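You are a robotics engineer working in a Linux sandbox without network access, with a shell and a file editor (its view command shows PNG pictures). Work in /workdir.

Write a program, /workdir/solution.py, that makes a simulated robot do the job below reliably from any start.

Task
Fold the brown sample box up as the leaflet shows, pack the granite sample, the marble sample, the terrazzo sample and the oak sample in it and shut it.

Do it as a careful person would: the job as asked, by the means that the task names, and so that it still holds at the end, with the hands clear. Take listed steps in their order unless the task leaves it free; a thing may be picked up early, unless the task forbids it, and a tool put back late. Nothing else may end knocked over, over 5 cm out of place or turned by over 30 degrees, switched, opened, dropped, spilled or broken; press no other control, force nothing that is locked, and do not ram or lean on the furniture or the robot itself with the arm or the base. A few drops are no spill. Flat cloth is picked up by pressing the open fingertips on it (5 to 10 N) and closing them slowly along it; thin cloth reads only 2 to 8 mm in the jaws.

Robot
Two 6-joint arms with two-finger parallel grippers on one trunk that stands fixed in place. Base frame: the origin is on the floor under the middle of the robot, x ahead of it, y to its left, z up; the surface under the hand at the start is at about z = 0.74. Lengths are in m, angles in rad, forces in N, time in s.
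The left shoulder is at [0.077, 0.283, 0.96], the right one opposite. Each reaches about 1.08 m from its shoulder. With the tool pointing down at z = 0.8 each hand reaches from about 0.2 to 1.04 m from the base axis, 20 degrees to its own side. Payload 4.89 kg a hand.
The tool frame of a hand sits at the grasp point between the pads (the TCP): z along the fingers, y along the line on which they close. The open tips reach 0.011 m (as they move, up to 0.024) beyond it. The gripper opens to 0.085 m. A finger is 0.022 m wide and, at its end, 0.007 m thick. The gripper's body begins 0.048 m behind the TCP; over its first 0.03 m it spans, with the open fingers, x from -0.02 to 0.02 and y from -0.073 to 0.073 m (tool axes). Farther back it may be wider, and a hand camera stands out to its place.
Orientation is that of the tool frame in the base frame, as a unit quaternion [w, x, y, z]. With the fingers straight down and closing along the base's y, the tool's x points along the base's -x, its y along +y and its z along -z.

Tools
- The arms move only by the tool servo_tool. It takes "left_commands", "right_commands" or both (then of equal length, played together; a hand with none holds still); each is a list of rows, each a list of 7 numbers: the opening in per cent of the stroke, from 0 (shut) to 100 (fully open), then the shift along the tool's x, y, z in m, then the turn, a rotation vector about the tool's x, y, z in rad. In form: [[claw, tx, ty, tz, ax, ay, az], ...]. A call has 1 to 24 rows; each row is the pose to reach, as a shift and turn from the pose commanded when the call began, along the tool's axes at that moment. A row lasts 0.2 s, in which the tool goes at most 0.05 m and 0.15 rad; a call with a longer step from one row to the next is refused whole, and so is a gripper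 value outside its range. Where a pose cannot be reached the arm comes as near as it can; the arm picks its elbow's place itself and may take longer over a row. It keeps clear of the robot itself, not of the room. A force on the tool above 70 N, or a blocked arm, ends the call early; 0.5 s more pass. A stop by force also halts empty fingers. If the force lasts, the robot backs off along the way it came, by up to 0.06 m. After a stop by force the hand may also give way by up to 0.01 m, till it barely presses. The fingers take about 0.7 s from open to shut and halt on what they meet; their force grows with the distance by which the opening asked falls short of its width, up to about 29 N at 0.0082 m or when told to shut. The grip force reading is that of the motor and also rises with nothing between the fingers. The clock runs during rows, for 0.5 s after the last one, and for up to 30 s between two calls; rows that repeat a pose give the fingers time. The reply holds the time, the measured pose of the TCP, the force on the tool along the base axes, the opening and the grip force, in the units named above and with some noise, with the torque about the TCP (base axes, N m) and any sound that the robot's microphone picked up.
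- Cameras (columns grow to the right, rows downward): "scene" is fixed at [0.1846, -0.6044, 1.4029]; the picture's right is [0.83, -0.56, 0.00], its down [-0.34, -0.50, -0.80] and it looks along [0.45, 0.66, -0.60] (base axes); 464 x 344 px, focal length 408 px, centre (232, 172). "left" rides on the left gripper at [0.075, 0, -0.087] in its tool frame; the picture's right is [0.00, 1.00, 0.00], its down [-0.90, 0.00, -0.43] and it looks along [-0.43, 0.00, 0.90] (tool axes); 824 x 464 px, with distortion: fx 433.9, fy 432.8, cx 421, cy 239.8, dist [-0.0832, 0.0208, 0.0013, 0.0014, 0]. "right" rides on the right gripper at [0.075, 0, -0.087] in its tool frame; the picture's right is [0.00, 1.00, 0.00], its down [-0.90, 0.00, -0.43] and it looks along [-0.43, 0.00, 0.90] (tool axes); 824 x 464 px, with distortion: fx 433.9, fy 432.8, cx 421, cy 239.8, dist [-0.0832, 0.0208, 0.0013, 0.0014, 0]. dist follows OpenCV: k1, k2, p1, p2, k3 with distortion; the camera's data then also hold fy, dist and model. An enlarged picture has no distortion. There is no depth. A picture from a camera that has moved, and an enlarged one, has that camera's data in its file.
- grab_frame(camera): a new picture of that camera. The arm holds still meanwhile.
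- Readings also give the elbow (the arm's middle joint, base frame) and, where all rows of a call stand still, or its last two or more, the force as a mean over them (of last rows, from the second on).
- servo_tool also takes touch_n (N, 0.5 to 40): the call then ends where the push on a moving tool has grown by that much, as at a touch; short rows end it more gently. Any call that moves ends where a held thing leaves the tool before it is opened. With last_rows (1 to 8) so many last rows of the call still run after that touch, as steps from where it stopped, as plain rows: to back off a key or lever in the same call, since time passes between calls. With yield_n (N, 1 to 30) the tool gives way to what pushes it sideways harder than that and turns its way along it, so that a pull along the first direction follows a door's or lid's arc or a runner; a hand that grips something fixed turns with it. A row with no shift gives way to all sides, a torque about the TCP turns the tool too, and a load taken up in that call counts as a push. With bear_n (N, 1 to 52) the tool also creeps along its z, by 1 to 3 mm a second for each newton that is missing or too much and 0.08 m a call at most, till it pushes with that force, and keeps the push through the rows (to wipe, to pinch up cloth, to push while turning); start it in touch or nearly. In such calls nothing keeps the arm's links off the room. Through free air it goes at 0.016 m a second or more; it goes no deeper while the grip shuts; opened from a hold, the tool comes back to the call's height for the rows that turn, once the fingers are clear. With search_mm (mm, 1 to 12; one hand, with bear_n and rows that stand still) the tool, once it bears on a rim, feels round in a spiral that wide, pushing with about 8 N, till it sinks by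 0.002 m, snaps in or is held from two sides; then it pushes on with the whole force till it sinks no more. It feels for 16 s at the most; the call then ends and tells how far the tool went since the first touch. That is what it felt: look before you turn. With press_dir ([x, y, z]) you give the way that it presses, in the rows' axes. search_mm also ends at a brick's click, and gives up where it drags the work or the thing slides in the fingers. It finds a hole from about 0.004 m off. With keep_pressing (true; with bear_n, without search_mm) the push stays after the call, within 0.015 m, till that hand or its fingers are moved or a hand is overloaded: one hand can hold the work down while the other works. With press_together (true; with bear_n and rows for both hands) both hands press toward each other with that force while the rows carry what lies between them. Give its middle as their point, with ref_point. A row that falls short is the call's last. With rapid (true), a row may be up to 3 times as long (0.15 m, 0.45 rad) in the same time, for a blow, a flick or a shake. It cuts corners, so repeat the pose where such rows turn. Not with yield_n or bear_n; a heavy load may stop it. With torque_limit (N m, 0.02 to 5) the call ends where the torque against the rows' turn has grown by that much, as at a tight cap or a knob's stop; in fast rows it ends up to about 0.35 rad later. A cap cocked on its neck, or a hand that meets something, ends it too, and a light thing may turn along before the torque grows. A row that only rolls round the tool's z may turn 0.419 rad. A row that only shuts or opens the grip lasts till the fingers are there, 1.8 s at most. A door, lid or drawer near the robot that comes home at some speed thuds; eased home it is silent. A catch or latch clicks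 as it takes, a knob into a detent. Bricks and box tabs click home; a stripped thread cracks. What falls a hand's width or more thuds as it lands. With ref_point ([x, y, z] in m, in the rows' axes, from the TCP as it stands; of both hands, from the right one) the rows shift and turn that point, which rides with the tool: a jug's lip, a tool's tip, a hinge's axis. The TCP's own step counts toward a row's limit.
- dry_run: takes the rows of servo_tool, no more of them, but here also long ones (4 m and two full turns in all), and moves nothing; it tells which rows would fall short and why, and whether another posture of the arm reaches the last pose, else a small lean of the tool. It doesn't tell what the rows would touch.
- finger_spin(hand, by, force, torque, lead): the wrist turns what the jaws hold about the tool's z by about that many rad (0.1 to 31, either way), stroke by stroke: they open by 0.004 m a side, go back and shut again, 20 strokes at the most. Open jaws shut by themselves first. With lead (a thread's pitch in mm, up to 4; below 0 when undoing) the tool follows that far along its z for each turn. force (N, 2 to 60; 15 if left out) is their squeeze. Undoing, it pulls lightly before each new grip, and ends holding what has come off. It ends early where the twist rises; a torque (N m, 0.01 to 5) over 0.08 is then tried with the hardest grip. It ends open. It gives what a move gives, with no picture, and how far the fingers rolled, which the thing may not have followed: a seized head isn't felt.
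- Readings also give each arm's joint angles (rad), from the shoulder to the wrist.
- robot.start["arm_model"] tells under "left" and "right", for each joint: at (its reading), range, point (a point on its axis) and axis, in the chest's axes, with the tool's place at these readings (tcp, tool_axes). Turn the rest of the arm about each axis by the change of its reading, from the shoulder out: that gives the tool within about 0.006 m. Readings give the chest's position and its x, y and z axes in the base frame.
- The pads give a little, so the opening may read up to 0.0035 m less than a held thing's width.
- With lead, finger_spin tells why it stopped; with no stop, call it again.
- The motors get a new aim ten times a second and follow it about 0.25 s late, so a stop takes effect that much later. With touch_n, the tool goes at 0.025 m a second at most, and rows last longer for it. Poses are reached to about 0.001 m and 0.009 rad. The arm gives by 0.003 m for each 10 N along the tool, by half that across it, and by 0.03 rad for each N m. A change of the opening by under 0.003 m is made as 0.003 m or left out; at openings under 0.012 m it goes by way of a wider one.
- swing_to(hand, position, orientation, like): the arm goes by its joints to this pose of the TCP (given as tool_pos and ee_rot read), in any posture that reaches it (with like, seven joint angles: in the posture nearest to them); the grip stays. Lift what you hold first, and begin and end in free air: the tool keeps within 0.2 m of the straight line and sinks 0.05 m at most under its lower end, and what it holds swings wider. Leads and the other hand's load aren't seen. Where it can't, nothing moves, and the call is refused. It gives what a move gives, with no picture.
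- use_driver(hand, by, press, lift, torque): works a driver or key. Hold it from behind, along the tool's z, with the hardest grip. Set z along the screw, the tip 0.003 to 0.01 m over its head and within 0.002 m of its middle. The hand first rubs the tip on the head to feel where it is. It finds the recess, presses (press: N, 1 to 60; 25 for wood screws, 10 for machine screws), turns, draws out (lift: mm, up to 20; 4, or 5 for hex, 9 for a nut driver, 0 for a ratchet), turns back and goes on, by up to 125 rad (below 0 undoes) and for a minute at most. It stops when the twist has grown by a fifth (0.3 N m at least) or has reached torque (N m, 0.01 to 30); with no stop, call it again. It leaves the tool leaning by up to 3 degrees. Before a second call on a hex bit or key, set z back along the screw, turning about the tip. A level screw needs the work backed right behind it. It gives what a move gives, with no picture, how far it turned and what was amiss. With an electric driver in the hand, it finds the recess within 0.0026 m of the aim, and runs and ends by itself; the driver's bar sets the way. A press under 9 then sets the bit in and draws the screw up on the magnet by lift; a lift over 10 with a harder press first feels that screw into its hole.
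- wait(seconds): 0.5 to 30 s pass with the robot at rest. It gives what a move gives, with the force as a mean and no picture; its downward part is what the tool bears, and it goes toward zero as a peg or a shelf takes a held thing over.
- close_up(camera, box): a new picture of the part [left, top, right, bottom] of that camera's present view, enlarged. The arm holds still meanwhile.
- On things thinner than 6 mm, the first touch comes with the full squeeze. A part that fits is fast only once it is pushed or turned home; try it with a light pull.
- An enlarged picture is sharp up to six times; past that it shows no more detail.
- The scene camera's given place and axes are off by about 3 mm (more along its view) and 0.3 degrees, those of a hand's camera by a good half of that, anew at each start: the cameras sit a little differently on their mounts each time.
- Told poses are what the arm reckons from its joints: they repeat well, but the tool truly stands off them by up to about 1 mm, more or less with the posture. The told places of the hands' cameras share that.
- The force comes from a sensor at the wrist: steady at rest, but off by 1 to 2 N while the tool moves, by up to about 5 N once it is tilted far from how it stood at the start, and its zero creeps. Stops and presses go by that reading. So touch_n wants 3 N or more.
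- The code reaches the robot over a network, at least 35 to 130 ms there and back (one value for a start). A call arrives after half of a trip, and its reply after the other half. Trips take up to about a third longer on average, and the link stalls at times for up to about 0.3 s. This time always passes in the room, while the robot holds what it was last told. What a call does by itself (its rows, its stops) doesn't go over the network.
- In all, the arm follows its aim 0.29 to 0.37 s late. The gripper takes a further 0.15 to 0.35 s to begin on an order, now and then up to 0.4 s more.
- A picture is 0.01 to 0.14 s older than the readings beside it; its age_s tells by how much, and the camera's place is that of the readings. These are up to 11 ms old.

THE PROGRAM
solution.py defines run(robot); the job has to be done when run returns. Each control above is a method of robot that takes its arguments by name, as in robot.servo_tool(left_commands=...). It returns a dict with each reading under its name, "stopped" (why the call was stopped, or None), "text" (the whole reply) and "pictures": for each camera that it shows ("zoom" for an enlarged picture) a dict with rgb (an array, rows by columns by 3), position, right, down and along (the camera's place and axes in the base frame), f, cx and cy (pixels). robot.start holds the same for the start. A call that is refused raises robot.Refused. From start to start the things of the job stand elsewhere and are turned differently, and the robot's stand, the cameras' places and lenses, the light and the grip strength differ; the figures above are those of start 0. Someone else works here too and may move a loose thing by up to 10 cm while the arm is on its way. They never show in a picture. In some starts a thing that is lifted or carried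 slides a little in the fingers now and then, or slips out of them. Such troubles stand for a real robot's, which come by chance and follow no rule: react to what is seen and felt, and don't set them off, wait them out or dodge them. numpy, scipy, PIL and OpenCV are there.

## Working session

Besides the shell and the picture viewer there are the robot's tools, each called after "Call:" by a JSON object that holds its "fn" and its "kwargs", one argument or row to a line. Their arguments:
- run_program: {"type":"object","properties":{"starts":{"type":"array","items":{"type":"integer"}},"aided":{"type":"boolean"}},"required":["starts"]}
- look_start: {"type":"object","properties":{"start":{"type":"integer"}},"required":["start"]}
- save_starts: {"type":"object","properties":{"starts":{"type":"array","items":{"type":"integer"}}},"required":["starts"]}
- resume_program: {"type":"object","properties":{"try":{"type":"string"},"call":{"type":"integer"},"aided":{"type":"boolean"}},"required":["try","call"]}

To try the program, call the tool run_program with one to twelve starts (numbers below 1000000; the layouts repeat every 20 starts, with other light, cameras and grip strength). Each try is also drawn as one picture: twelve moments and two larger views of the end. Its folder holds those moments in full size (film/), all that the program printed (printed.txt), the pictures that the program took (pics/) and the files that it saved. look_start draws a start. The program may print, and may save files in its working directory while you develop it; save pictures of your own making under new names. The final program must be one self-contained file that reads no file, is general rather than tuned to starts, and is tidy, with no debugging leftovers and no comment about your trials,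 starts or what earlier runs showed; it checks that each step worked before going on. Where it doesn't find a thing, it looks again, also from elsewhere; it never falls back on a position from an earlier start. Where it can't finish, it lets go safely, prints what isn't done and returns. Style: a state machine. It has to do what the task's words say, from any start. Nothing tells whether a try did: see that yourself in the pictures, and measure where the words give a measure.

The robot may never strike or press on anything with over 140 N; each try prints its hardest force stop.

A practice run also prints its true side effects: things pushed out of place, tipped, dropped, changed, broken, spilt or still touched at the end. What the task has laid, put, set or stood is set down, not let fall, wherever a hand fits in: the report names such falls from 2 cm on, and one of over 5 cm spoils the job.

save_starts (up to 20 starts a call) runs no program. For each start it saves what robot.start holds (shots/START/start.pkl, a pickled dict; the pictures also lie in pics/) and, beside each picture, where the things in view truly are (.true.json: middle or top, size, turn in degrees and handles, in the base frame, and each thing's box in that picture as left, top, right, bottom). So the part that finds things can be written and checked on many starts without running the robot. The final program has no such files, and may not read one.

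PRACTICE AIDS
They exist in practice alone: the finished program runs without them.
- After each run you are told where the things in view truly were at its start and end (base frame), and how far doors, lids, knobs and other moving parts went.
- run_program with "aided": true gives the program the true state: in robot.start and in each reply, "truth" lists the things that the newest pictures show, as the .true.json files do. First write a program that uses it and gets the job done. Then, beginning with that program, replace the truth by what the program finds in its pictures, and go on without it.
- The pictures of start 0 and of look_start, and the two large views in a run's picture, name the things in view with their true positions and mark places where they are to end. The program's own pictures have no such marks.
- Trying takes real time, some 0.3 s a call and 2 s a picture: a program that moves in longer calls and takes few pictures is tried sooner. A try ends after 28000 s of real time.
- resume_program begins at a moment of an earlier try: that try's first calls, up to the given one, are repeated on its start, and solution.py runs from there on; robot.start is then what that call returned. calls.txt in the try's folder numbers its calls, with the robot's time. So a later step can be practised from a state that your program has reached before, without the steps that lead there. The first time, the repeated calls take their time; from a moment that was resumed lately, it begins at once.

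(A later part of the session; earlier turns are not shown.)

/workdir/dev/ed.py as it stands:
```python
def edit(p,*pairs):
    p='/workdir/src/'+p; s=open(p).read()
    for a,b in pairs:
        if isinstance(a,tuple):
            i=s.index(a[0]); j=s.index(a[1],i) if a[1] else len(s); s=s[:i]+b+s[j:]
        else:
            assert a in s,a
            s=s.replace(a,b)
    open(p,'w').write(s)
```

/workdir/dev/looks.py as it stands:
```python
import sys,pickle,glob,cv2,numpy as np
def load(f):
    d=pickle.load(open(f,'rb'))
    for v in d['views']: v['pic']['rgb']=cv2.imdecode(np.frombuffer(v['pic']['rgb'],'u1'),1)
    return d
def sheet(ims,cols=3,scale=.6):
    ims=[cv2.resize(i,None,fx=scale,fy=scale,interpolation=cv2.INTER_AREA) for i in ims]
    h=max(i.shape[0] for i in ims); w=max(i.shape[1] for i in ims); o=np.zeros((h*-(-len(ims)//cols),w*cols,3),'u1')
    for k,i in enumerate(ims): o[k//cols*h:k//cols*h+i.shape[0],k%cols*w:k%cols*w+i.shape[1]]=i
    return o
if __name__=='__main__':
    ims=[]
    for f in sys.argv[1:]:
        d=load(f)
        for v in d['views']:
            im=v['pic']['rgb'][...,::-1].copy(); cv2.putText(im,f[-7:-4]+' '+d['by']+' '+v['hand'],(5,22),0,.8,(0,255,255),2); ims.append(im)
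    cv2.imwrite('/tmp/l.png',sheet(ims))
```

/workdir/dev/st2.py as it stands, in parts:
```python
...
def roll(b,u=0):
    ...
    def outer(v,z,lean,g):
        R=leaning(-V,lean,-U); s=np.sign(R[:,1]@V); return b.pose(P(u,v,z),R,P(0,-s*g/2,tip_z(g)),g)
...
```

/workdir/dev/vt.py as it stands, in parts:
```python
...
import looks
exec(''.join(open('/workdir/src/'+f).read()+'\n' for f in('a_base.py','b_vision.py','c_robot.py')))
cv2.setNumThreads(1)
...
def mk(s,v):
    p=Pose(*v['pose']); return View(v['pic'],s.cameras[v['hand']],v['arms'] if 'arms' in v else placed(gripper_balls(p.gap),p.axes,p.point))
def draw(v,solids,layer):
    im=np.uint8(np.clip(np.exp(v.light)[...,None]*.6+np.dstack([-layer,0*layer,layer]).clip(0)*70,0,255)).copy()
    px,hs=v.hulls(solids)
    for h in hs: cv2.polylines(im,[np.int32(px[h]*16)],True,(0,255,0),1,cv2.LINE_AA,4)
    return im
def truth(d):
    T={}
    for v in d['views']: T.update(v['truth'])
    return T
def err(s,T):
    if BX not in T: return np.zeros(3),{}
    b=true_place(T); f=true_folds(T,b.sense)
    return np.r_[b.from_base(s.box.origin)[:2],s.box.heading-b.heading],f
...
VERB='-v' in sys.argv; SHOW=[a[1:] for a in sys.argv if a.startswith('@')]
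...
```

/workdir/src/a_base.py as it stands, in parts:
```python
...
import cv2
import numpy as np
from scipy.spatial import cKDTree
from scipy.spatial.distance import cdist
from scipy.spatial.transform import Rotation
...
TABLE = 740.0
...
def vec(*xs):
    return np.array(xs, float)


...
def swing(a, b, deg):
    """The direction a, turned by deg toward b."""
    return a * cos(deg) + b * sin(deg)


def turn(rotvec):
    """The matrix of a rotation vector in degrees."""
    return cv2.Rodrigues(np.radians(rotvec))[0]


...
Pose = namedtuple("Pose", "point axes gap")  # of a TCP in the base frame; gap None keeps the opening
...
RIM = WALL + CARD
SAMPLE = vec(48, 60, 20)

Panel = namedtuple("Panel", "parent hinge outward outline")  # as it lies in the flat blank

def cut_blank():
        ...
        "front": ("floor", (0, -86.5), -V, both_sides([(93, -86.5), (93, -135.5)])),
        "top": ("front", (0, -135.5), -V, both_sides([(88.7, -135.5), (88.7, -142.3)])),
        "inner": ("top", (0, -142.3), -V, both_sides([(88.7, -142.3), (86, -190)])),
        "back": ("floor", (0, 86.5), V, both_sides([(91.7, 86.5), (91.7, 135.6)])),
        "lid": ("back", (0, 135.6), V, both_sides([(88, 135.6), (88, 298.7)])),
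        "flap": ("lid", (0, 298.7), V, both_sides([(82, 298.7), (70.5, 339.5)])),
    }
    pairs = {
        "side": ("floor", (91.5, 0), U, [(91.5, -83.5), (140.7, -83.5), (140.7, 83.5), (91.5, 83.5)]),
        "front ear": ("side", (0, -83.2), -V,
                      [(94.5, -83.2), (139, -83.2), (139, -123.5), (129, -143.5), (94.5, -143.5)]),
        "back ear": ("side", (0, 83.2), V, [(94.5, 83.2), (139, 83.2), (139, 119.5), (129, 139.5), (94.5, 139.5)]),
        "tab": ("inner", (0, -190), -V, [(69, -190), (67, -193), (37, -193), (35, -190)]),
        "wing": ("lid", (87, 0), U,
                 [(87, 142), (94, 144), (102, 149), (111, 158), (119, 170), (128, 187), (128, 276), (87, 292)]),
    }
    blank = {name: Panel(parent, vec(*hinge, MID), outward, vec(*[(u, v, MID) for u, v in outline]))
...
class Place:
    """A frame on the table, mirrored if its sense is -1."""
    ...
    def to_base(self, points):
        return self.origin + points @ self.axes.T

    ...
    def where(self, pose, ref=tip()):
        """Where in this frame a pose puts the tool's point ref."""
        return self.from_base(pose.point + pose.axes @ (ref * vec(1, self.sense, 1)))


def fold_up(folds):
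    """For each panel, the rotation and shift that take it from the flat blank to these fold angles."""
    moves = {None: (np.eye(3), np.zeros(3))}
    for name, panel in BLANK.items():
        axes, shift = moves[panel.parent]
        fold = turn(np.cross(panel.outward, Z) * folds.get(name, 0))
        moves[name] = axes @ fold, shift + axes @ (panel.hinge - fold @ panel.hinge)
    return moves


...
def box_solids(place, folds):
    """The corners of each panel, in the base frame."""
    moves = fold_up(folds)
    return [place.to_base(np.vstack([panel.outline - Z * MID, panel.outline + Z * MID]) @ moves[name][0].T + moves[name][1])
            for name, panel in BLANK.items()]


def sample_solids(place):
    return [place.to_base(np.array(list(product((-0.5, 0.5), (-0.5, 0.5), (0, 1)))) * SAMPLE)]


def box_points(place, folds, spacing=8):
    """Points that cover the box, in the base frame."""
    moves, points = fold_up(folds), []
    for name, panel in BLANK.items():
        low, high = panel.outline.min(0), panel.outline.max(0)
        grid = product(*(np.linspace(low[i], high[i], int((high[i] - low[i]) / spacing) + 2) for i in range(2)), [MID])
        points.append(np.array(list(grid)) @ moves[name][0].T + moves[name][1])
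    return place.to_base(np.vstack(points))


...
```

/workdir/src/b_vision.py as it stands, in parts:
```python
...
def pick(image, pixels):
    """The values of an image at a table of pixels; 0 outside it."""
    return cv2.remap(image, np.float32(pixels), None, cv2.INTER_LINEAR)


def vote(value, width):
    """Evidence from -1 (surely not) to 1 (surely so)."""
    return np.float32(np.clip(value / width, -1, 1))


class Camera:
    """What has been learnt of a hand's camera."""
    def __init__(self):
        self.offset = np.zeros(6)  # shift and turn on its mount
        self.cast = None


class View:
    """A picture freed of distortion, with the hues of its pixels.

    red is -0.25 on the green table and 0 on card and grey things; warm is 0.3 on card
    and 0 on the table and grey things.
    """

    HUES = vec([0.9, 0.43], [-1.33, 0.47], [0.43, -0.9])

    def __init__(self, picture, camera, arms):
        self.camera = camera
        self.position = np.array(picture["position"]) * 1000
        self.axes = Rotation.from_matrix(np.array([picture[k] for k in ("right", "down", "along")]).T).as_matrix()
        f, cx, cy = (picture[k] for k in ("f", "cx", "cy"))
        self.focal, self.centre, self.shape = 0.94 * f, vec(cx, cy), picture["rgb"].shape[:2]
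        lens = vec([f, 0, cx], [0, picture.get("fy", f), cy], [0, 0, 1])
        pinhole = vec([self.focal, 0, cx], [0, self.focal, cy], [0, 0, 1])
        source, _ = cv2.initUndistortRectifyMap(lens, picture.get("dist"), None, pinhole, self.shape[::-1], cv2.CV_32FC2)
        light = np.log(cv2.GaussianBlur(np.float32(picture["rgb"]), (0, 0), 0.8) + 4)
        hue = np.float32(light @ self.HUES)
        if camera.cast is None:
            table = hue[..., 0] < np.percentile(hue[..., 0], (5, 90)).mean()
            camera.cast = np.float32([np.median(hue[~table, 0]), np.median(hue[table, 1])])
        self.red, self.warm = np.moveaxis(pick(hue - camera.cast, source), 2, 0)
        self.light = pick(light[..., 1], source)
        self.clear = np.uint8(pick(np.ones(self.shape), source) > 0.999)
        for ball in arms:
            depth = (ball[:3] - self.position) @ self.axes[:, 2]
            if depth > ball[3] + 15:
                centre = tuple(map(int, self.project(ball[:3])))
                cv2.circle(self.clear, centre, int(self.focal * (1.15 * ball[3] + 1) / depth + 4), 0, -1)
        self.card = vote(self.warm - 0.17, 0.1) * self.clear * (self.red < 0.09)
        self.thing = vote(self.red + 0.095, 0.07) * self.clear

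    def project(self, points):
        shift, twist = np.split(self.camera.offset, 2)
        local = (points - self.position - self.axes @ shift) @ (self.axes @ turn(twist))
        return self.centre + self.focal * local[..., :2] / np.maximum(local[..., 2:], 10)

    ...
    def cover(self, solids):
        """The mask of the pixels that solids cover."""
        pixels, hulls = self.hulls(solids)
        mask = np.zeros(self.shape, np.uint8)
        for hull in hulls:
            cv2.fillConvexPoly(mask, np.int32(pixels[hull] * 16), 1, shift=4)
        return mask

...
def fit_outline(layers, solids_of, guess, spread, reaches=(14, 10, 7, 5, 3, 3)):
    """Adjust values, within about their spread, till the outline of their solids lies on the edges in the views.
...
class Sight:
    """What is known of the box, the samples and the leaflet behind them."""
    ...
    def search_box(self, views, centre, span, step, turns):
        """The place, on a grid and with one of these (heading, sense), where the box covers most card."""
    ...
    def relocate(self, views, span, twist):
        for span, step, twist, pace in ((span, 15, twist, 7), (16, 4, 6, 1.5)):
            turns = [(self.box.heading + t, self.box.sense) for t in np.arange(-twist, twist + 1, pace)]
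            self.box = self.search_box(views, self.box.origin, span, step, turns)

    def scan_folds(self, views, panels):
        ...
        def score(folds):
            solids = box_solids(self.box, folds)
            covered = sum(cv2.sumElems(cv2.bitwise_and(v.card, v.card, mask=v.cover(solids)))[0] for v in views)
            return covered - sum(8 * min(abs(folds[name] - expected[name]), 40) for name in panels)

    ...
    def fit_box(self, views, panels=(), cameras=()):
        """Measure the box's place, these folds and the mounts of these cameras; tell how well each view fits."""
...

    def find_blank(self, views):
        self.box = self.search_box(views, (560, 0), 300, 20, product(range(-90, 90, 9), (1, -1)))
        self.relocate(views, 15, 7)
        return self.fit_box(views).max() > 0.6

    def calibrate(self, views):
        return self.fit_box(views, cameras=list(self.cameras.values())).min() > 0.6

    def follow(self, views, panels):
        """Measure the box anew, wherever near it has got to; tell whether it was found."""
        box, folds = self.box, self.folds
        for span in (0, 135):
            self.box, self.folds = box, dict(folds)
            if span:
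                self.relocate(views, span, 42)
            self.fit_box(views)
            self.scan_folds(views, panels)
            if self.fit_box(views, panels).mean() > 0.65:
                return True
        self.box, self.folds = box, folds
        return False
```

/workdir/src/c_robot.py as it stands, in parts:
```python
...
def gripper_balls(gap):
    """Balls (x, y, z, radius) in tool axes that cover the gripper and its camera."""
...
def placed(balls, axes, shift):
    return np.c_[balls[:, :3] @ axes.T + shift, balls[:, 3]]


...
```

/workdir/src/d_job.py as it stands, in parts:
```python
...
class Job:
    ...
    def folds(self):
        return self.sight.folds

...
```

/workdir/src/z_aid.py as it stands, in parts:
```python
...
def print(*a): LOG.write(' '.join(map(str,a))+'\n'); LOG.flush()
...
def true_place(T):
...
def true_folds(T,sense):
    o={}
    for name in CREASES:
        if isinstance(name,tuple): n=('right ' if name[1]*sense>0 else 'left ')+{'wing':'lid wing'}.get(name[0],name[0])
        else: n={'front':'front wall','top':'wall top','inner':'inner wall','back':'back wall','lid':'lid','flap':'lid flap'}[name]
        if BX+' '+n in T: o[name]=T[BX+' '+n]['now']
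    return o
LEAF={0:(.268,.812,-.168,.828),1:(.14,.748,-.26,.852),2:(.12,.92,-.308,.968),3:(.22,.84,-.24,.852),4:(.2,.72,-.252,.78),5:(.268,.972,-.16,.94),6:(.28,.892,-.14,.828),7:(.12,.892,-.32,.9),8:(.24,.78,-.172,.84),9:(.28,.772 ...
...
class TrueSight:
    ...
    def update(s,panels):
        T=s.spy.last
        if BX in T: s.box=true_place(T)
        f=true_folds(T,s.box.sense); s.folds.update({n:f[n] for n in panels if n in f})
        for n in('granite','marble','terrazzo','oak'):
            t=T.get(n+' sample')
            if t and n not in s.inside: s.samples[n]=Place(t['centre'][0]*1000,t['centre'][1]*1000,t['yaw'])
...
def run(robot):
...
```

View /tmp/l.png

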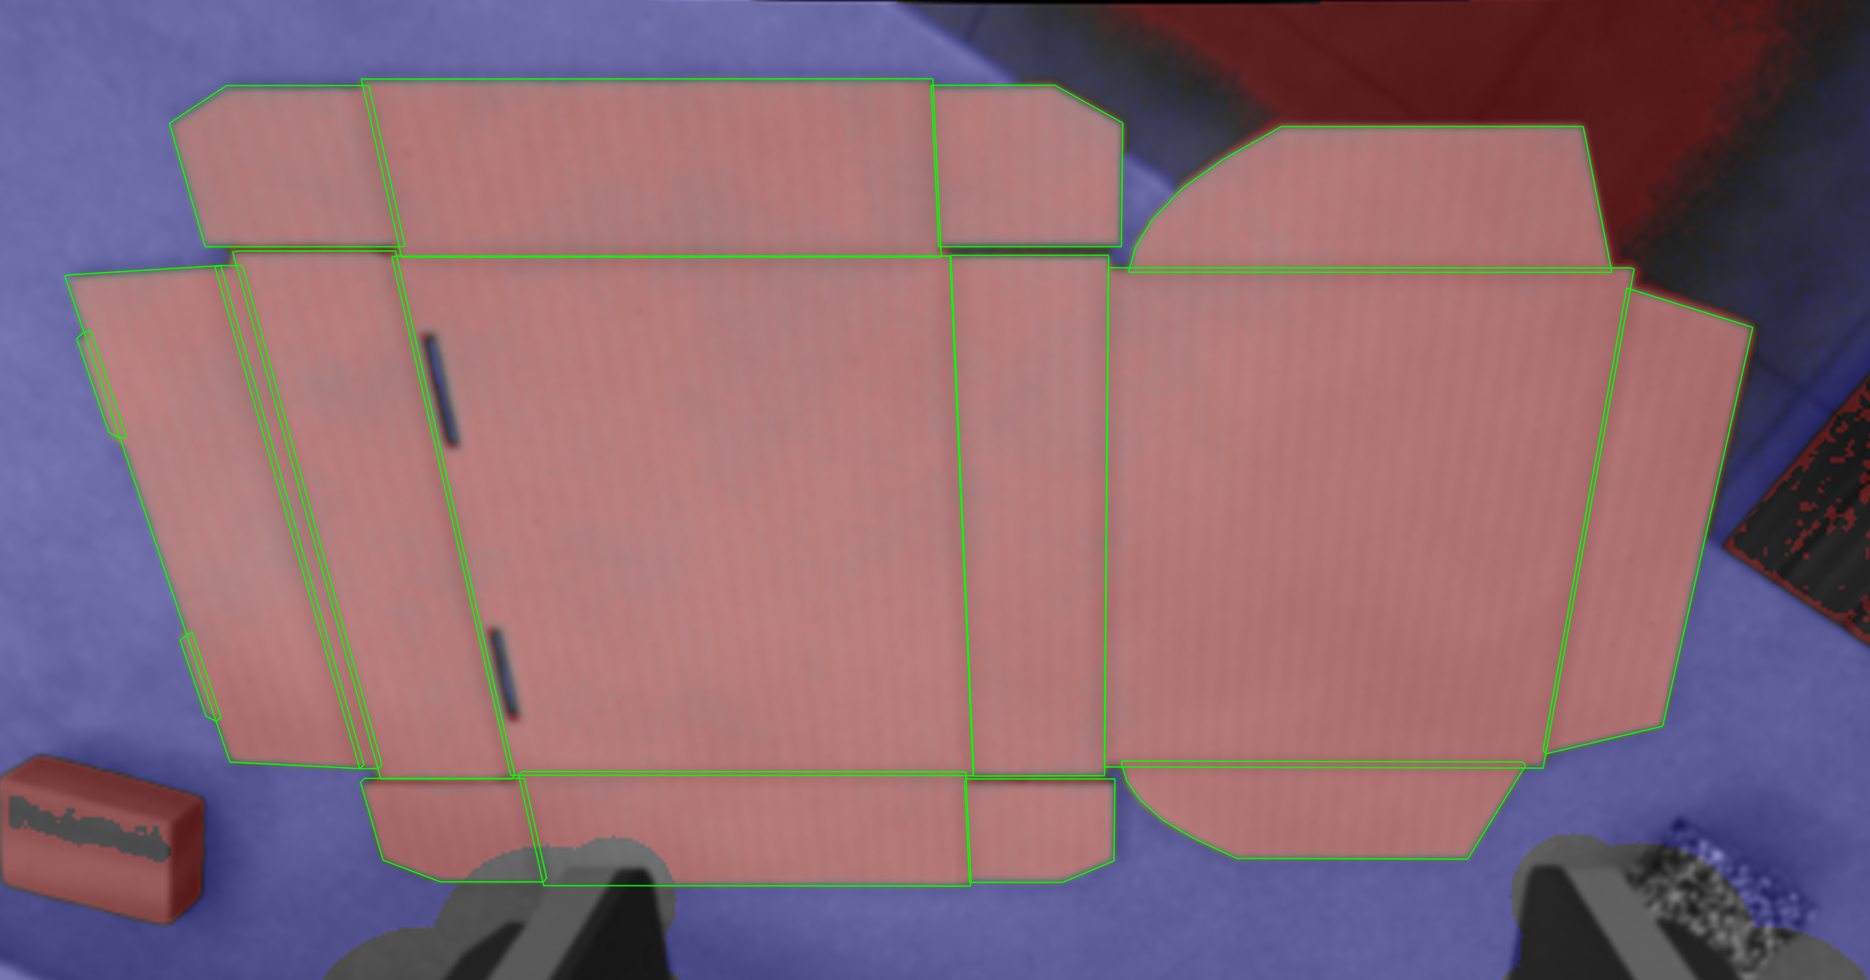

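```bash
cd /workdir; export OMP_NUM_THREADS=1 OPENBLAS_NUM_THREADS=1; python3 - <<'E'
import sys; sys.path.insert(0,'dev')
from ed import edit
edit('a_base.py',
("(140.7, -83.5), (140.7, 83.5)","(139.2, -83.5), (139.2, 83.5)"),
("""        fold = turn(np.cross(panel.outward, Z) * folds.get(name, 0))""","""        fold = turn(vec(panel.outward[1], -panel.outward[0], 0) * folds.get(name, 0))"""))
edit('b_vision.py',
("""        self.card = vote(self.warm - 0.17, 0.1) * self.clear * (self.red < 0.09)
        self.thing = vote(self.red + 0.095, 0.07) * self.clear
""","""        self.thing = vote(self.red + 0.095, 0.07) * self.clear
        self.light -= np.median(self.light[self.thing <= np.percentile(self.thing, 10)])
        lit = cv2.dilate(self.light, np.ones((5, 5))) > -0.75
        self.card = vote(self.warm - 0.17, 0.1) * self.clear * (lit & (self.red < 0.09))
"""),
("""    and 0 on the table and grey things.
""","""    and 0 on the table and grey things; light is 0 on the table.
"""),
("""            covered = sum(cv2.sumElems(cv2.bitwise_and(v.card, v.card, mask=v.cover(solids)))[0] for v in views)
            return covered - sum(8 * min(""","""            covered = sum((view.card[::3, ::3] * view.cover(solids)[::3, ::3]).sum() for view in views)
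            return covered - sum(min("""))
open('src/b_vision.py','a').write('''
    # ---- the samples and the leaflet

    def sample_layer(self, view):
        """Where a view shows something that is neither table nor card."""
        box = view.cover(box_solids(self.box, self.folds))
        odd = np.maximum.reduce([0.16 - view.warm, view.red - 0.11, view.warm + view.red - 0.49])
        return np.where(cv2.dilate(box, np.ones((7, 7))) > 0, vote(odd, 0.05) * view.clear, view.thing)

    @staticmethod
    def chart(layers, grid):
        """The mean of what the views tell of these points."""
        told = np.array([pick(layer, view.project(grid)) for view, layer in layers.items()])
        return told.sum(0) / np.maximum(1, np.abs(told).sum(0))

    def fit_sample(self, layers, spot):
        """The place of a sample near a spot, and how well it fits."""
        fits = []
        for heading in range(0, 180, 30):
            values, counts = fit_outline(layers, lambda at: sample_solids(Place(*at)), vec(*spot, heading), vec(10, 10, 25),
                                         reaches=(24, 14, 8, 5, 3))
            fits.append((counts[:, 0].sum() / (counts[:, 1].sum() + 6), *values))
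        return Place(*max(fits)[1:]), max(fits)[0]

    def name_sample(self, views, place):
        top = place.to_base(np.array([[(u, v, 1) for u in np.linspace(-0.35, 0.35, 9)] for v in np.linspace(-0.35, 0.35, 9)]) * SAMPLE)
        colours = np.vstack([pick(np.dstack([view.red, view.warm, view.light]), pixels)[pick(view.clear, pixels) > 0]
                             for view in views for pixels in [view.project(top)]])
        red, warm, light = np.median(colours, axis=0)
        if warm < 0.13:
            return "marble" if light > 0.15 else "granite"
        return "oak" if warm - red > 0.22 else "terrazzo"

    def spot_samples(self, views, heeded=3):
        """The samples that show in these views, by name."""
        layers = {view: self.sample_layer(view) for view in views}
        grid = np.dstack(np.meshgrid(np.arange(150, 1100, 4), np.arange(-750, 750, 4), [TABLE + 12], indexing="ij"))
        radius = np.hypot(*np.mgrid[-14:15, -14:15]) * 4
        disc, ring = radius < 23, abs(radius - 50) < 5
        score = cv2.filter2D(self.chart(layers, grid), -1, disc / disc.sum() - ring / ring.sum())
        found = {}
        while score.max() > 1:
            spot = grid[np.unravel_index(score.argmax(), score.shape)]
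            score[np.linalg.norm(grid - spot, axis=2) < 45] = 0
            shown = {view: pick(layers[view], view.project(spot + 25 * vec([U, V, -U, -V, 0 * U]))).mean() for view in views}
            nearest = sorted((view for view in views if shown[view] > 0.2), key=lambda view: np.linalg.norm(view.position - spot))
            if nearest:
                place, fit = self.fit_sample({view: layers[view] for view in nearest[:heeded]}, spot[:2])
                if DBG: print(spot, round(fit, 2), len(nearest))
                if fit > 0.7:
                    found.setdefault(self.name_sample(nearest, place), place)
        return found

    def find_leaflet(self, views):
        """Find the foot of the leaflet, where table gives way to paper, and stand its leaning sheet on it."""
        grid = np.dstack(np.meshgrid(np.arange(500, 1150, 3), np.arange(-700, 700, 3), [TABLE], indexing="ij"))
        things = self.chart({view: self.sample_layer(view) for view in views}, grid)
        paper = self.chart({view: np.minimum(view.thing, vote(np.minimum(0.07 - view.warm, view.light + 0.1), 0.03))
                            for view in views}, grid)
        solid = cv2.morphologyEx(np.uint8(things > 0.6), cv2.MORPH_OPEN, np.ones((21, 21))) > 0
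        foot = grid[4:-4][solid[4:-4] & ~solid[3:-5] & (things[:-8] < -0.5) & (paper[8:] > 0)]
        if len(foot) < 25:
            return
        normals = np.array([swing(U, V, angle) for angle in np.arange(-45, 45, 0.5)])
        depths = foot @ normals.T
        support = (np.abs(depths[:, None] - depths[None, ::5]) < 3).sum(0)
        point, turn_ = np.unravel_index(support.argmax(), support.shape)
        normal, origin = normals[turn_], foot[::5][point]
        across = np.cross(Z, normal)
        extent = (foot - origin)[np.abs((foot - origin) @ normal) < 4] @ across
        self.leaflet = np.array([origin + s * across + t * swing(Z, normal, LEAFLET_LEAN)
                                 for s in np.arange(extent.min() - 10, extent.max() + 10, 7) for t in range(0, 320, 8)])
''')
edit('a_base.py',("SAMPLE = vec(48, 60, 20)\n","SAMPLE = vec(48, 60, 20)\nLEAFLET_LEAN = 33\n"))
E
cat > dev/st.py <<'E'
import sys; sys.path.insert(0,'/workdir/dev')
import vt
from vt import *
vt.DBG=VERB
def serr(found,T):
    o=''
    for n,p in found.items():
        t=T.get(n+' sample')
        o+=' %s(%.0f %.0f %.0f)'%(n[0],p.x-t['centre'][0]*1000,p.y-t['centre'][1]*1000,(p.heading-t['yaw']+90)%180-90) if t else ' %s?'%n
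    return o
def one(run):
    s=Sight(R); fs=sorted(glob.glob('runs/%s/look*.pkl'%run)); n=int(run.split('start')[1])%20
    ds=[looks.load(f) for f in fs[:2]]; a,b=[[mk(s,v) for v in d['views']] for d in ds]; T={**truth(ds[0]),**truth(ds[1])}
    ok=s.find_blank(a),s.calibrate(b); t=time.time(); found=s.spot_samples(a+b); t1=time.time(); s.find_leaflet(a+b)
    y0,x0,y1,x1=np.array(LEAF[n])*1000; L=s.leaflet[s.leaflet[:,2]<741]
    o='%s %s e%s%s%s %.1fs'%(run,'' if all(ok) else ok,err(s,T)[0],serr(found,T),' MISSING' if len(found)<4 else '',t1-t)
    o+=' leaf %s %s'%(np.int32(L[-1,:2]-(x0,y0)),np.int32(L[0,:2]-(x1,y1))) if len(L) else ' NO LEAF'
    if '-all' in sys.argv:
      for f in fs[2:]:
        d=looks.load(f); T.update(truth(d))
        if d['kind']=='refind' or (len(d['views'])==2 and f>=fs[0][:-7]+'030'):
            s.box=true_place(T); s.folds.update(true_folds(T,s.box.sense))
            o+='\n  %s %s %s'%(f[-7:-4],d.get('name',''),serr(s.spot_samples([mk(s,v) for v in d['views']]),T))
    return o
if __name__=='__main__':
    with Pool(2) as p:
        for o in p.imap(one,[a for a in sys.argv[1:] if a[0] not in '-@']): print(o)
E
time python3 dev/st.py $(cd runs; ls -d 034_* 033_* 031_*)
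```

```text
031_start0  e[-0.2  0.2  0. ] o(1 1 -0) t(0 0 -0) m(1 1 0) MISSING 1.2s leaf [ -6 -34] [ 0 31]
031_start10  e[-0.9 -0.6  0.2] o(-1 -0 0) t(-0 1 0) m(-1 -1 0) MISSING 1.1s leaf [ 21 -21] [ 9 62]
031_start12  e[-0.4  0.6  0.1] t(0 -1 -1) o(-0 1 -0) m(0 -0 -0) MISSING 1.0s leaf [15 -5] [ 18 162]
031_start6  e[ 0.2  0.5 -0. ] o(1 0 -0) g(1 -1 -2) m(1 -0 0) MISSING 1.1s leaf [-4  8] [ 6 -2]
033_start0  e[-0.2  0.4  0. ] o(1 1 -0) t(0 1 -1) m(1 1 0) MISSING 1.1s leaf [ -5 -34] [-1 30]
033_start10  e[-1.1 -0.6  0.1] o(-1 -0 0) t(-0 1 -0) m(-1 -1 0) MISSING 0.9s leaf [ 19 -21] [11 62]
033_start12  e[-0.5  0.9  0.1] t(-0 -0 -1) o(-0 2 -0) m(-0 -0 -0) MISSING 1.1s leaf [16 -9] [ 15 165]
033_start6  e[ 0.2  0.5 -0. ] o(0 0 -0) g(1 -1 -1) m(1 0 0) MISSING 1.1s leaf [-4  8] [ 6 -2]
034_start0  e[-0.2  0.1  0. ] o(1 1 -0) t(0 0 -1) m(1 1 0) MISSING 1.1s leaf [ -5 -34] [-1 30]
034_start10  e[-1.1 -0.6  0.1] o(-1 -0 0) t(-1 1 -1) m(-1 -1 0) MISSING 1.0s leaf [ 17 -27] [11 62]
034_start12  e[-0.5  0.7  0.1] t(-0 -0 -1) o(-0 1 -0) m(0 -0 -0) MISSING 1.1s leaf [17 -5] [ 15 162]
034_start15  e[-0.1 -0.4  0.1] m(-1 -2 0) t(1 -0 1) o(1 -0 0) MISSING 1.0s leaf [ -3 -56] [ 4 16]
034_start2  e[-0.3  1.  -0.1] m(1 2 0) o(-1 0 -0) t(-0 2 1) MISSING 1.0s leaf [13 -7] [ 3 86]
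034_start4  e[1.1 0.  0.1] o(1 -0 0) m(2 0 0) t(1 0 -1) MISSING 1.1s leaf [  9 -49] [-3 -7]
034_start6  e[ 0.4  0.5 -0. ] o(0 0 0) g(1 -1 -2) m(1 0 0) MISSING 1.1s leaf [-4  8] [ 6 -2]
034_start8 (np.False_, np.False_) e[  2.4 144.5   2.2] o(0 -1 -1) g(2 7 -0) MISSING 1.0s leaf [ 4 23] [-2  5]
real	0m49.368s
user	1m34.211s
sys	0m2.460s
```

```bash
cd /workdir; export OMP_NUM_THREADS=1 OPENBLAS_NUM_THREADS=1; python3 dev/st.py -v 034_start12 034_start4; cat > /tmp/t.py <<'E'
import sys; sys.argv=['x']; sys.path.insert(0,'/workdir/dev')
from vt import *
s=Sight(R); D=looks.load('runs/034_start8/look001.pkl'); vs=[mk(s,v) for v in D['views']]
print(s.find_blank(vs),[c.cast for c in s.cameras.values()])
ims=[]
for v,d in zip(vs,D['views']): ims+=[d['pic']['rgb'][...,::-1],draw(v,box_solids(s.box,s.folds),v.card),draw(v,box_solids(s.box,s.folds),v.thing)]
cv2.imwrite('/tmp/l.png',looks.sheet(ims,3,.55))
E
python3 /tmp/t.py
```

```text
[550. 326. 752.] 0.64 4
[ 650. -330.  752.] 0.96 6
[662. 162. 752.] 0.93 7
[ 474. -414.  752.] 0.89 4
[ 790. -242.  752.] 0.4 4
[ 494. -678.  752.] 0.34 1
[470. 642. 752.] 0.32 1
[750. 138. 752.] 0.52 5
[ 570. -302.  752.] 0.95 4
[838. -66. 752.] 0.95 7
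[886. 298. 752.] 0.86 2
[550. 470. 752.] 0.54 4
[958. 746. 752.] 0.32 1
[666. 746. 752.] 0.32 1
[950. 210. 752.] 0.34 5
[718. 746. 752.] 0.23 1
[ 942. -170.  752.] 0.43 2
[766. 746. 752.] 0.23 1
034_start12  e[-0.5  0.7  0.1] t(-0 -0 -1) o(-0 1 -0) m(0 -0 -0) MISSING 1.2s leaf [17 -5] [ 15 162]
034_start4  e[1.1 0.  0.1] o(1 -0 0) m(2 0 0) t(1 0 -1) MISSING 1.2s leaf [  9 -49] [-3 -7]
False [array([-0.,  0.], dtype=float32), array([0. , 0.1], dtype=float32)]
```

View /tmp/l.png

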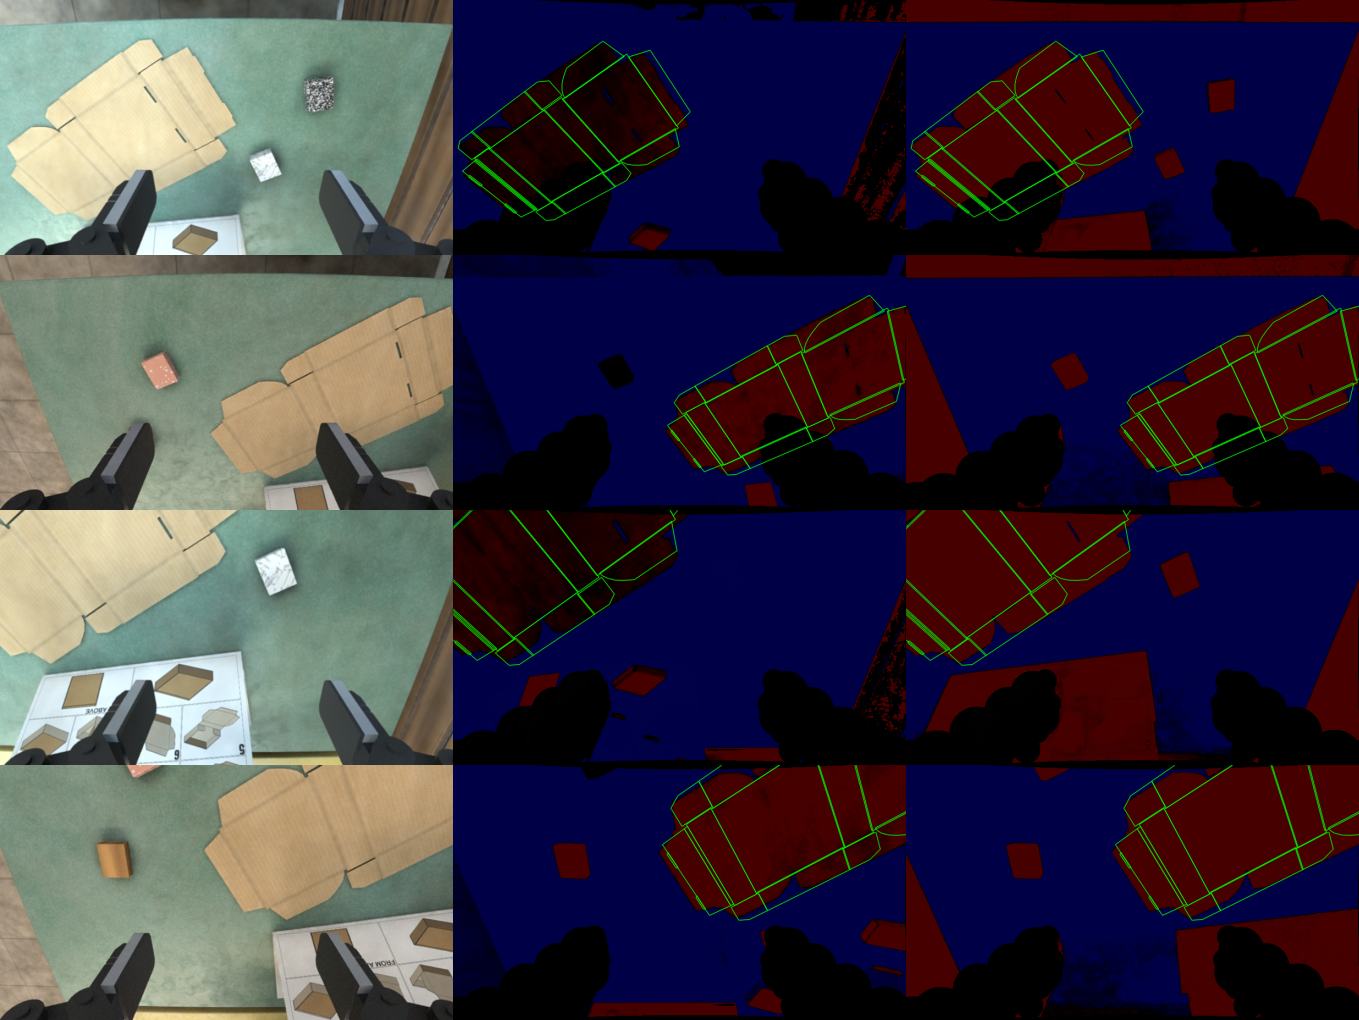

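```bash
cd /workdir; export OMP_NUM_THREADS=1 OPENBLAS_NUM_THREADS=1; cat > /tmp/t.py <<'E'
import sys; sys.argv=['x']; sys.path.insert(0,'/workdir/dev')
from vt import *
np.set_printoptions(precision=2)
rows=[]
for n in range(40):
    st=pickle.load(open('shots/%d/start.pkl'%n,'rb')); T={}
    import json
    for f in glob.glob('shots/%d/pics/*.true.json'%n):
        j=json.load(open(f)); j=j if isinstance(j,list) else j.get('things',j); T.update({t['name']:t for t in j})
    b=true_place(T)
    if n==0: print({k:t['size'] for k,t in T.items() if 'sample' in k and 'box' not in k})
    for cam in('left','right'):
        p=st['pictures'][cam]; P=Pose(np.array(st[cam+'_tool_pos'])*1000,Rotation.from_quat(np.roll(st[cam+'_ee_rot'],-1)).as_matrix(),85)
        c=Camera(); v=View(p,c,placed(gripper_balls(85),P.axes,P.point))
        m=(cv2.erode(v.cover(box_solids(b,{})),np.ones((11,11)))*v.clear)>0
        if m.sum()<3000: continue
        R_=cv2.resize(p['rgb'][...,0],None,fx=1,fy=1)[m]
        rows.append([np.median(R_),*np.percentile(v.warm[m],(5,50)),np.median(v.red[m]),np.median(v.light[m]),np.percentile(v.red[v.thing<0],90),*c.cast])
r=np.array(sorted(rows)); print(r[::6]); print(r[-8:]); print(r.min(0),r.max(0))
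s=Sight(R); D=looks.load('runs/034_start12/look001.pkl'); vs=[mk(s,v) for v in D['views']]; T=truth(D); t=T['granite sample']; pl=Place(t['centre'][0]*1000,t['centre'][1]*1000,t['yaw'])
D2=looks.load('runs/034_start12/look032.pkl'); ims=[]
for v in (vs[0],vs[2],mk(s,D2['views'][0])):
    x,y=np.int32(v.project(pl.origin)); im=draw(v,sample_solids(pl),v.thing); ims.append(cv2.resize(im[max(0,y-90):y+90,x-90:x+90],None,fx=2.5,fy=2.5))
cv2.imwrite('/tmp/l.png',looks.sheet(ims,3,1))
E
sed -i 's/np.exp(v.light)\[...,None\]\*.6/np.exp(v.light)[...,None]*70/' dev/vt.py; python3 /tmp/t.py
```

```text
{'granite sample': [0.048, 0.06, 0.02], 'marble sample': [0.048, 0.06, 0.02], 'terrazzo sample': [0.048, 0.06, 0.02], 'oak sample': [0.048, 0.06, 0.02]}
[[131.     0.29   0.3   -0.     0.11  -0.18   0.02   0.06]
 [157.     0.28   0.3    0.     0.1   -0.16   0.01   0.1 ]
 [163.     0.27   0.29   0.     0.06  -0.19   0.02   0.02]
 [169.     0.27   0.29   0.01   0.1   -0.19   0.     0.02]
 [174.     0.25   0.27   0.     0.08  -0.15   0.02   0.08]
 [180.     0.24   0.26   0.     0.35  -0.17   0.01   0.05]
 [186.     0.25   0.27   0.     0.28  -0.18   0.09   0.13]
 [192.     0.26   0.27  -0.     0.28  -0.19   0.03   0.06]
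 [194.     0.26   0.28   0.     0.31  -0.16   0.03   0.08]
 [199.     0.23   0.25   0.     0.38  -0.19   0.11   0.15]
 [204.     0.19   0.21   0.     0.38  -0.16  -0.04   0.01]
 [207.     0.27   0.29   0.     0.07  -0.16   0.04   0.15]
 [222.     0.24   0.25   0.     0.27  -0.14   0.02   0.08]
 [242.     0.23   0.24   0.     0.36  -0.18   0.03   0.09]]
[[222.     0.24   0.25   0.     0.27  -0.14   0.02   0.08]
 [224.     0.25   0.27   0.     0.36  -0.19   0.05   0.12]
 [225.     0.24   0.26  -0.     0.22  -0.16   0.03   0.07]
 [235.     0.25   0.27   0.     0.17  -0.18   0.03   0.09]
 [236.     0.23   0.25   0.01   0.33  -0.17  -0.     0.12]
 [237.     0.24   0.25   0.     0.35  -0.19   0.04   0.08]
 [242.     0.23   0.24   0.     0.36  -0.18   0.03   0.09]
 [253.     0.23   0.25   0.     0.37  -0.17   0.01   0.06]]
[131.     0.19   0.21  -0.    -0.03  -0.21  -0.04  -0.01] [253.     0.29   0.31   0.01   0.45  -0.14   0.11   0.17]
```

View /tmp/l.png

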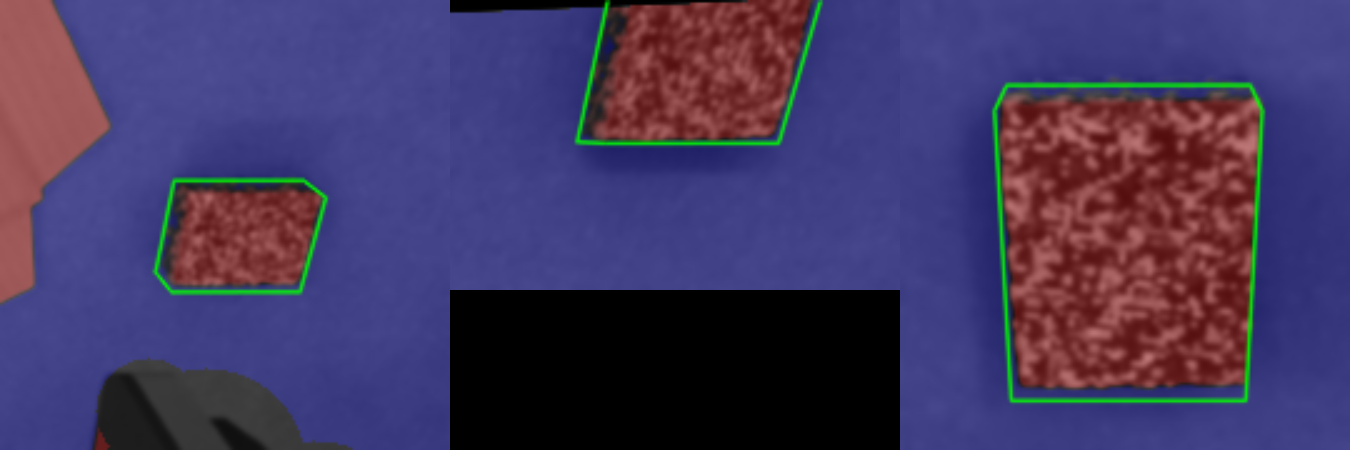

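```bash
cd /workdir; export OMP_NUM_THREADS=1 OPENBLAS_NUM_THREADS=1; python3 - <<'E'
import sys; sys.path.insert(0,'dev')
from ed import edit
edit('a_base.py',
(("def sample_solids","def box_points"),'''def sample_solids(place, depth=SAMPLE[2]):
    """The corners of a sample, from its top down to that depth."""
    return [place.to_base(np.array(list(product((-0.5, 0.5), (-0.5, 0.5), (1, 1 - depth / SAMPLE[2])))) * SAMPLE)]


'''))
edit('b_vision.py',
("        self.cast = None\n","        self.cast, self.gain = None, 1.0\n"),
("pick(hue - camera.cast, source)","pick((hue - camera.cast) * camera.gain, source)"),
("vote(self.warm - 0.17, 0.1) *","vote(self.warm - np.interp(self.light, [0, 0.3], [0.16, 0.12]), 0.07) *"),
(("    def find_blank","    def follow"),'''    def find_blank(self, views):
        """Find the flat blank, whichever way round it lies; tell whether it was found."""
        found = []
        for sense in (1, -1):
            self.box = self.search_box(views, (560, 0), 300, 20, product(range(-90, 91, 9), [sense]))
            self.relocate(views, 15, 7)
            found.append((self.fit_box(views), self.box))
        fit, self.box = max(found, key=lambda trial: trial[0].sum())
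        return fit.max() > 0.6

    def calibrate(self, views):
        """True the cameras' mounts and colours on the flat blank; tell whether all views agree."""
        if self.fit_box(views, cameras=list(self.cameras.values())).min() < 0.6:
            return False
        for camera in self.cameras.values():
            card = [view.warm[view.cover(box_solids(self.box, self.folds)) & view.clear > 0]
                    for view in views if view.camera is camera]
            camera.gain *= 0.28 / float(np.median(np.concatenate(card)))
        return True

'''),
(("    def fit_sample","    def name_sample"),'''    def fit_sample(self, layers, spot):
        """The place of a sample near a spot, and how well it fits. Polished sides mirror the table, and may not show."""
        def solids_of(values):
            return sample_solids(Place(*values[:3]), np.clip(values[3], 1, SAMPLE[2]))

        fits = []
        for heading in range(0, 180, 30):
            values, counts = fit_outline(layers, solids_of, vec(*spot, heading, 12), vec(10, 10, 25, 5), (24, 14, 8, 5, 3))
            fits.append((counts[:, 0].sum() / (counts[:, 1].sum() + 6), *values[:3]))
        return Place(*max(fits)[1:]), max(fits)[0]

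'''),
(("        solid = cv2.morph",None),'''        foot = grid[2:-2][(things[:-4] < -0.5) & (things[2:-2] > 0) & (paper[4:] > 0.5)]
        normals = np.array([swing(U, V, angle) for angle in np.arange(-45, 45, 0.5)])
        depths = foot @ normals.T
        support = (np.abs(depths[:, None] - depths[None, ::5]) < 3).sum(0)
        if support.max(initial=0) < 60:
            return
        point, way = np.unravel_index(support.argmax(), support.shape)
        line = foot[::5][point] + np.outer(np.arange(-450, 451, 6), np.cross(Z, normals[way]))
        stretch, _ = ndimage.label(self.chart(layers, line[None] + 12 * normals[way])[0] > -0.6)
        line = line[ndimage.binary_dilation(stretch == np.bincount(stretch[stretch > 0]).argmax(), iterations=2)]
        self.leaflet = np.vstack([line + rise * swing(Z, normals[way], LEAFLET_LEAN) for rise in range(0, 320, 8)])
'''),
("""        things = self.chart({view: self.sample_layer(view) for view in views}, grid)
""","""        layers = {view: self.sample_layer(view) for view in views}
        things = self.chart(layers, grid)
"""))
edit('a_base.py',("import numpy as np\n","import numpy as np\nfrom scipy import ndimage\n"))
E
time python3 dev/st.py $(cd runs; ls -d 034_*);  python3 dev/st.py -all 034_start0 034_start10
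```

```text
034_start0  e[-0.3  0.2  0. ] t(0 0 -0) o(0 1 -0) m(-1 0 0) MISSING 1.2s leaf [-7 -8] [  4 -27]
034_start10  e[-1.2 -0.6  0.1] o(-2 -0 0) m(-2 -2 0) g(-3 -4 1) MISSING 1.0s leaf [22 -5] [-1  2]
034_start12  e[-0.7  0.8  0.1] t(-0 -0 -1) o(-2 2 -0) m(-1 -0 -0) MISSING 1.1s leaf [15  7] [11 -7]
034_start15  e[-0.1 -0.5  0.1] m(-2 -2 1) t(1 -0 0) o(1 0 0) MISSING 1.1s leaf [-17   1] [ 8 -1]
034_start2  e[-0.4  1.  -0.1] m(-0 -0 0) o(-1 1 -0) MISSING 1.0s NO LEAF
034_start4  e[ 1.  -0.1  0.1] g(1 -1 -0) o(0 0 0) m(1 0 0) MISSING 1.1s leaf [  4 -22] [  1 -35]
034_start6  e[0.3 0.6 0. ] o(0 0 0) g(-0 -3 -1) m(-0 -0 0) MISSING 1.2s leaf [-3 17] [  1 -14]
034_start8  e[0.1 0.5 0. ] g(0 -0 -0) o(1 0 -1) m(1 0 0) MISSING 1.0s leaf [-1 33] [  3 -17]
034_start0  e[-0.3  0.2  0. ] t(0 0 -0) o(0 1 -0) m(-1 0 0) MISSING 1.2s leaf [-7 -8] [  4 -27]
  030   t(-1 1 -1) o(0 3 0)
  031   t(-0 1 -1) o(-0 3 -0)
  032 granite 
  033   g(1 1 0) t(-1 1 -1) o(-0 3 1)
  034 marble  m(-0 -0 0)
  035   t(-0 1 -1) o(-0 3 1) g(1 0 0) m(1 0 1)
  036 terrazzo  t(-0 0 -0)
  037   o(1 2 -0)
  038 oak  o(0 2 0)
  039  
  040  
  041  
  042  
  043  
  044  
  045  
034_start10  e[-1.2 -0.6  0.1] o(-2 -0 0) m(-2 -2 0) g(-3 -4 1) MISSING 1.0s leaf [22 -5] [-1  2]
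  030   t(0 1 -2) m(-3 -3 0) o(1 1 -0)
  031   m(-2 -2 0) o(0 1 -0)
  032 terrazzo  t(0 -0 0)
  033   t(0 -0 2) m(-2 -3 0) o(1 0 -0)
  034 oak  o(0 -1 0)
  035   m(-2 -2 0) t(0 -0 0)
  036 marble 
  037   m(1 -1 1)
  038 granite 
  039  
  040  
  041  
  042  
  043  
  044  
  045  
  046  
real	0m26.369s
user	0m49.808s
sys	0m1.903s
```

```bash
cd /workdir; export OMP_NUM_THREADS=1 OPENBLAS_NUM_THREADS=1; cat > /tmp/t.py <<'E'
import sys; sys.argv=['x']; sys.path.insert(0,'/workdir/dev')
import vt
from vt import *
ims=[]
for run,ks,name in(('034_start2',(1,2),'terrazzo'),('034_start2',(1,2),'granite'),('034_start0',(1,2),'granite'),('034_start10',(1,2),'terrazzo'),('034_start0',(32,),'granite'),('034_start10',(36,),'marble'),('034_start10',(38,),'granite')):
    s=Sight(R); [mk(s,v) for v in looks.load('runs/%s/look001.pkl'%run)['views']]
    Ds=[looks.load('runs/%s/look%03d.pkl'%(run,k)) for k in ks]; T=truth(looks.load('runs/%s/look001.pkl'%run)); [T.update(truth(D)) for D in Ds]
    s.box=true_place(T); s.folds.update(true_folds(T,s.box.sense)); vs=[mk(s,v) for D in Ds for v in D['views']]
    t=T[name+' sample']; pl=Place(t['centre'][0]*1000,t['centre'][1]*1000,t['yaw']); L={v:s.sample_layer(v) for v in vs}
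    near=sorted([v for v in vs if pick(L[v],v.project(pl.origin[None,None]+12*Z))[0,0]>.2],key=lambda v:np.linalg.norm(v.position-pl.origin))[:3]
    p,fit=s.fit_sample({v:L[v] for v in near},pl.origin[:2]); print(run,name,round(fit,2),p.origin-pl.origin,p.heading-pl.heading,s.name_sample(near,p))
    for v in near:
        x,y=np.int32(v.project(pl.origin)); im=np.pad(draw(v,sample_solids(p),L[v]),((90,90),(90,90),(0,0))); ims.append(cv2.resize(im[y:y+180,x:x+180],None,fx=1.6,fy=1.6))
cv2.imwrite('/tmp/l.png',looks.sheet(ims,5,1))
E
python3 /tmp/t.py
```

```text
034_start2 terrazzo 0.84 [ 1.4 -1.2  0. ] 182.19918202151808 terrazzo
034_start2 granite 0.5 [-0.9 -0.2  0. ] -0.3261457750078378 granite
034_start0 granite 0.56 [-2.1 -1.9  0. ] 179.79498263975557 granite
034_start10 terrazzo 0.6 [0.3 0.  0. ] 179.9146812267148 terrazzo
034_start0 granite 0.92 [-0.5 -1.1  0. ] 180.48866039621504 granite
034_start10 marble 0.67 [-1.5 -1.9  0. ] 180.74848008770735 marble
034_start10 granite 0.91 [-2.6  1.9  0. ] 180.14841136609215 granite
```

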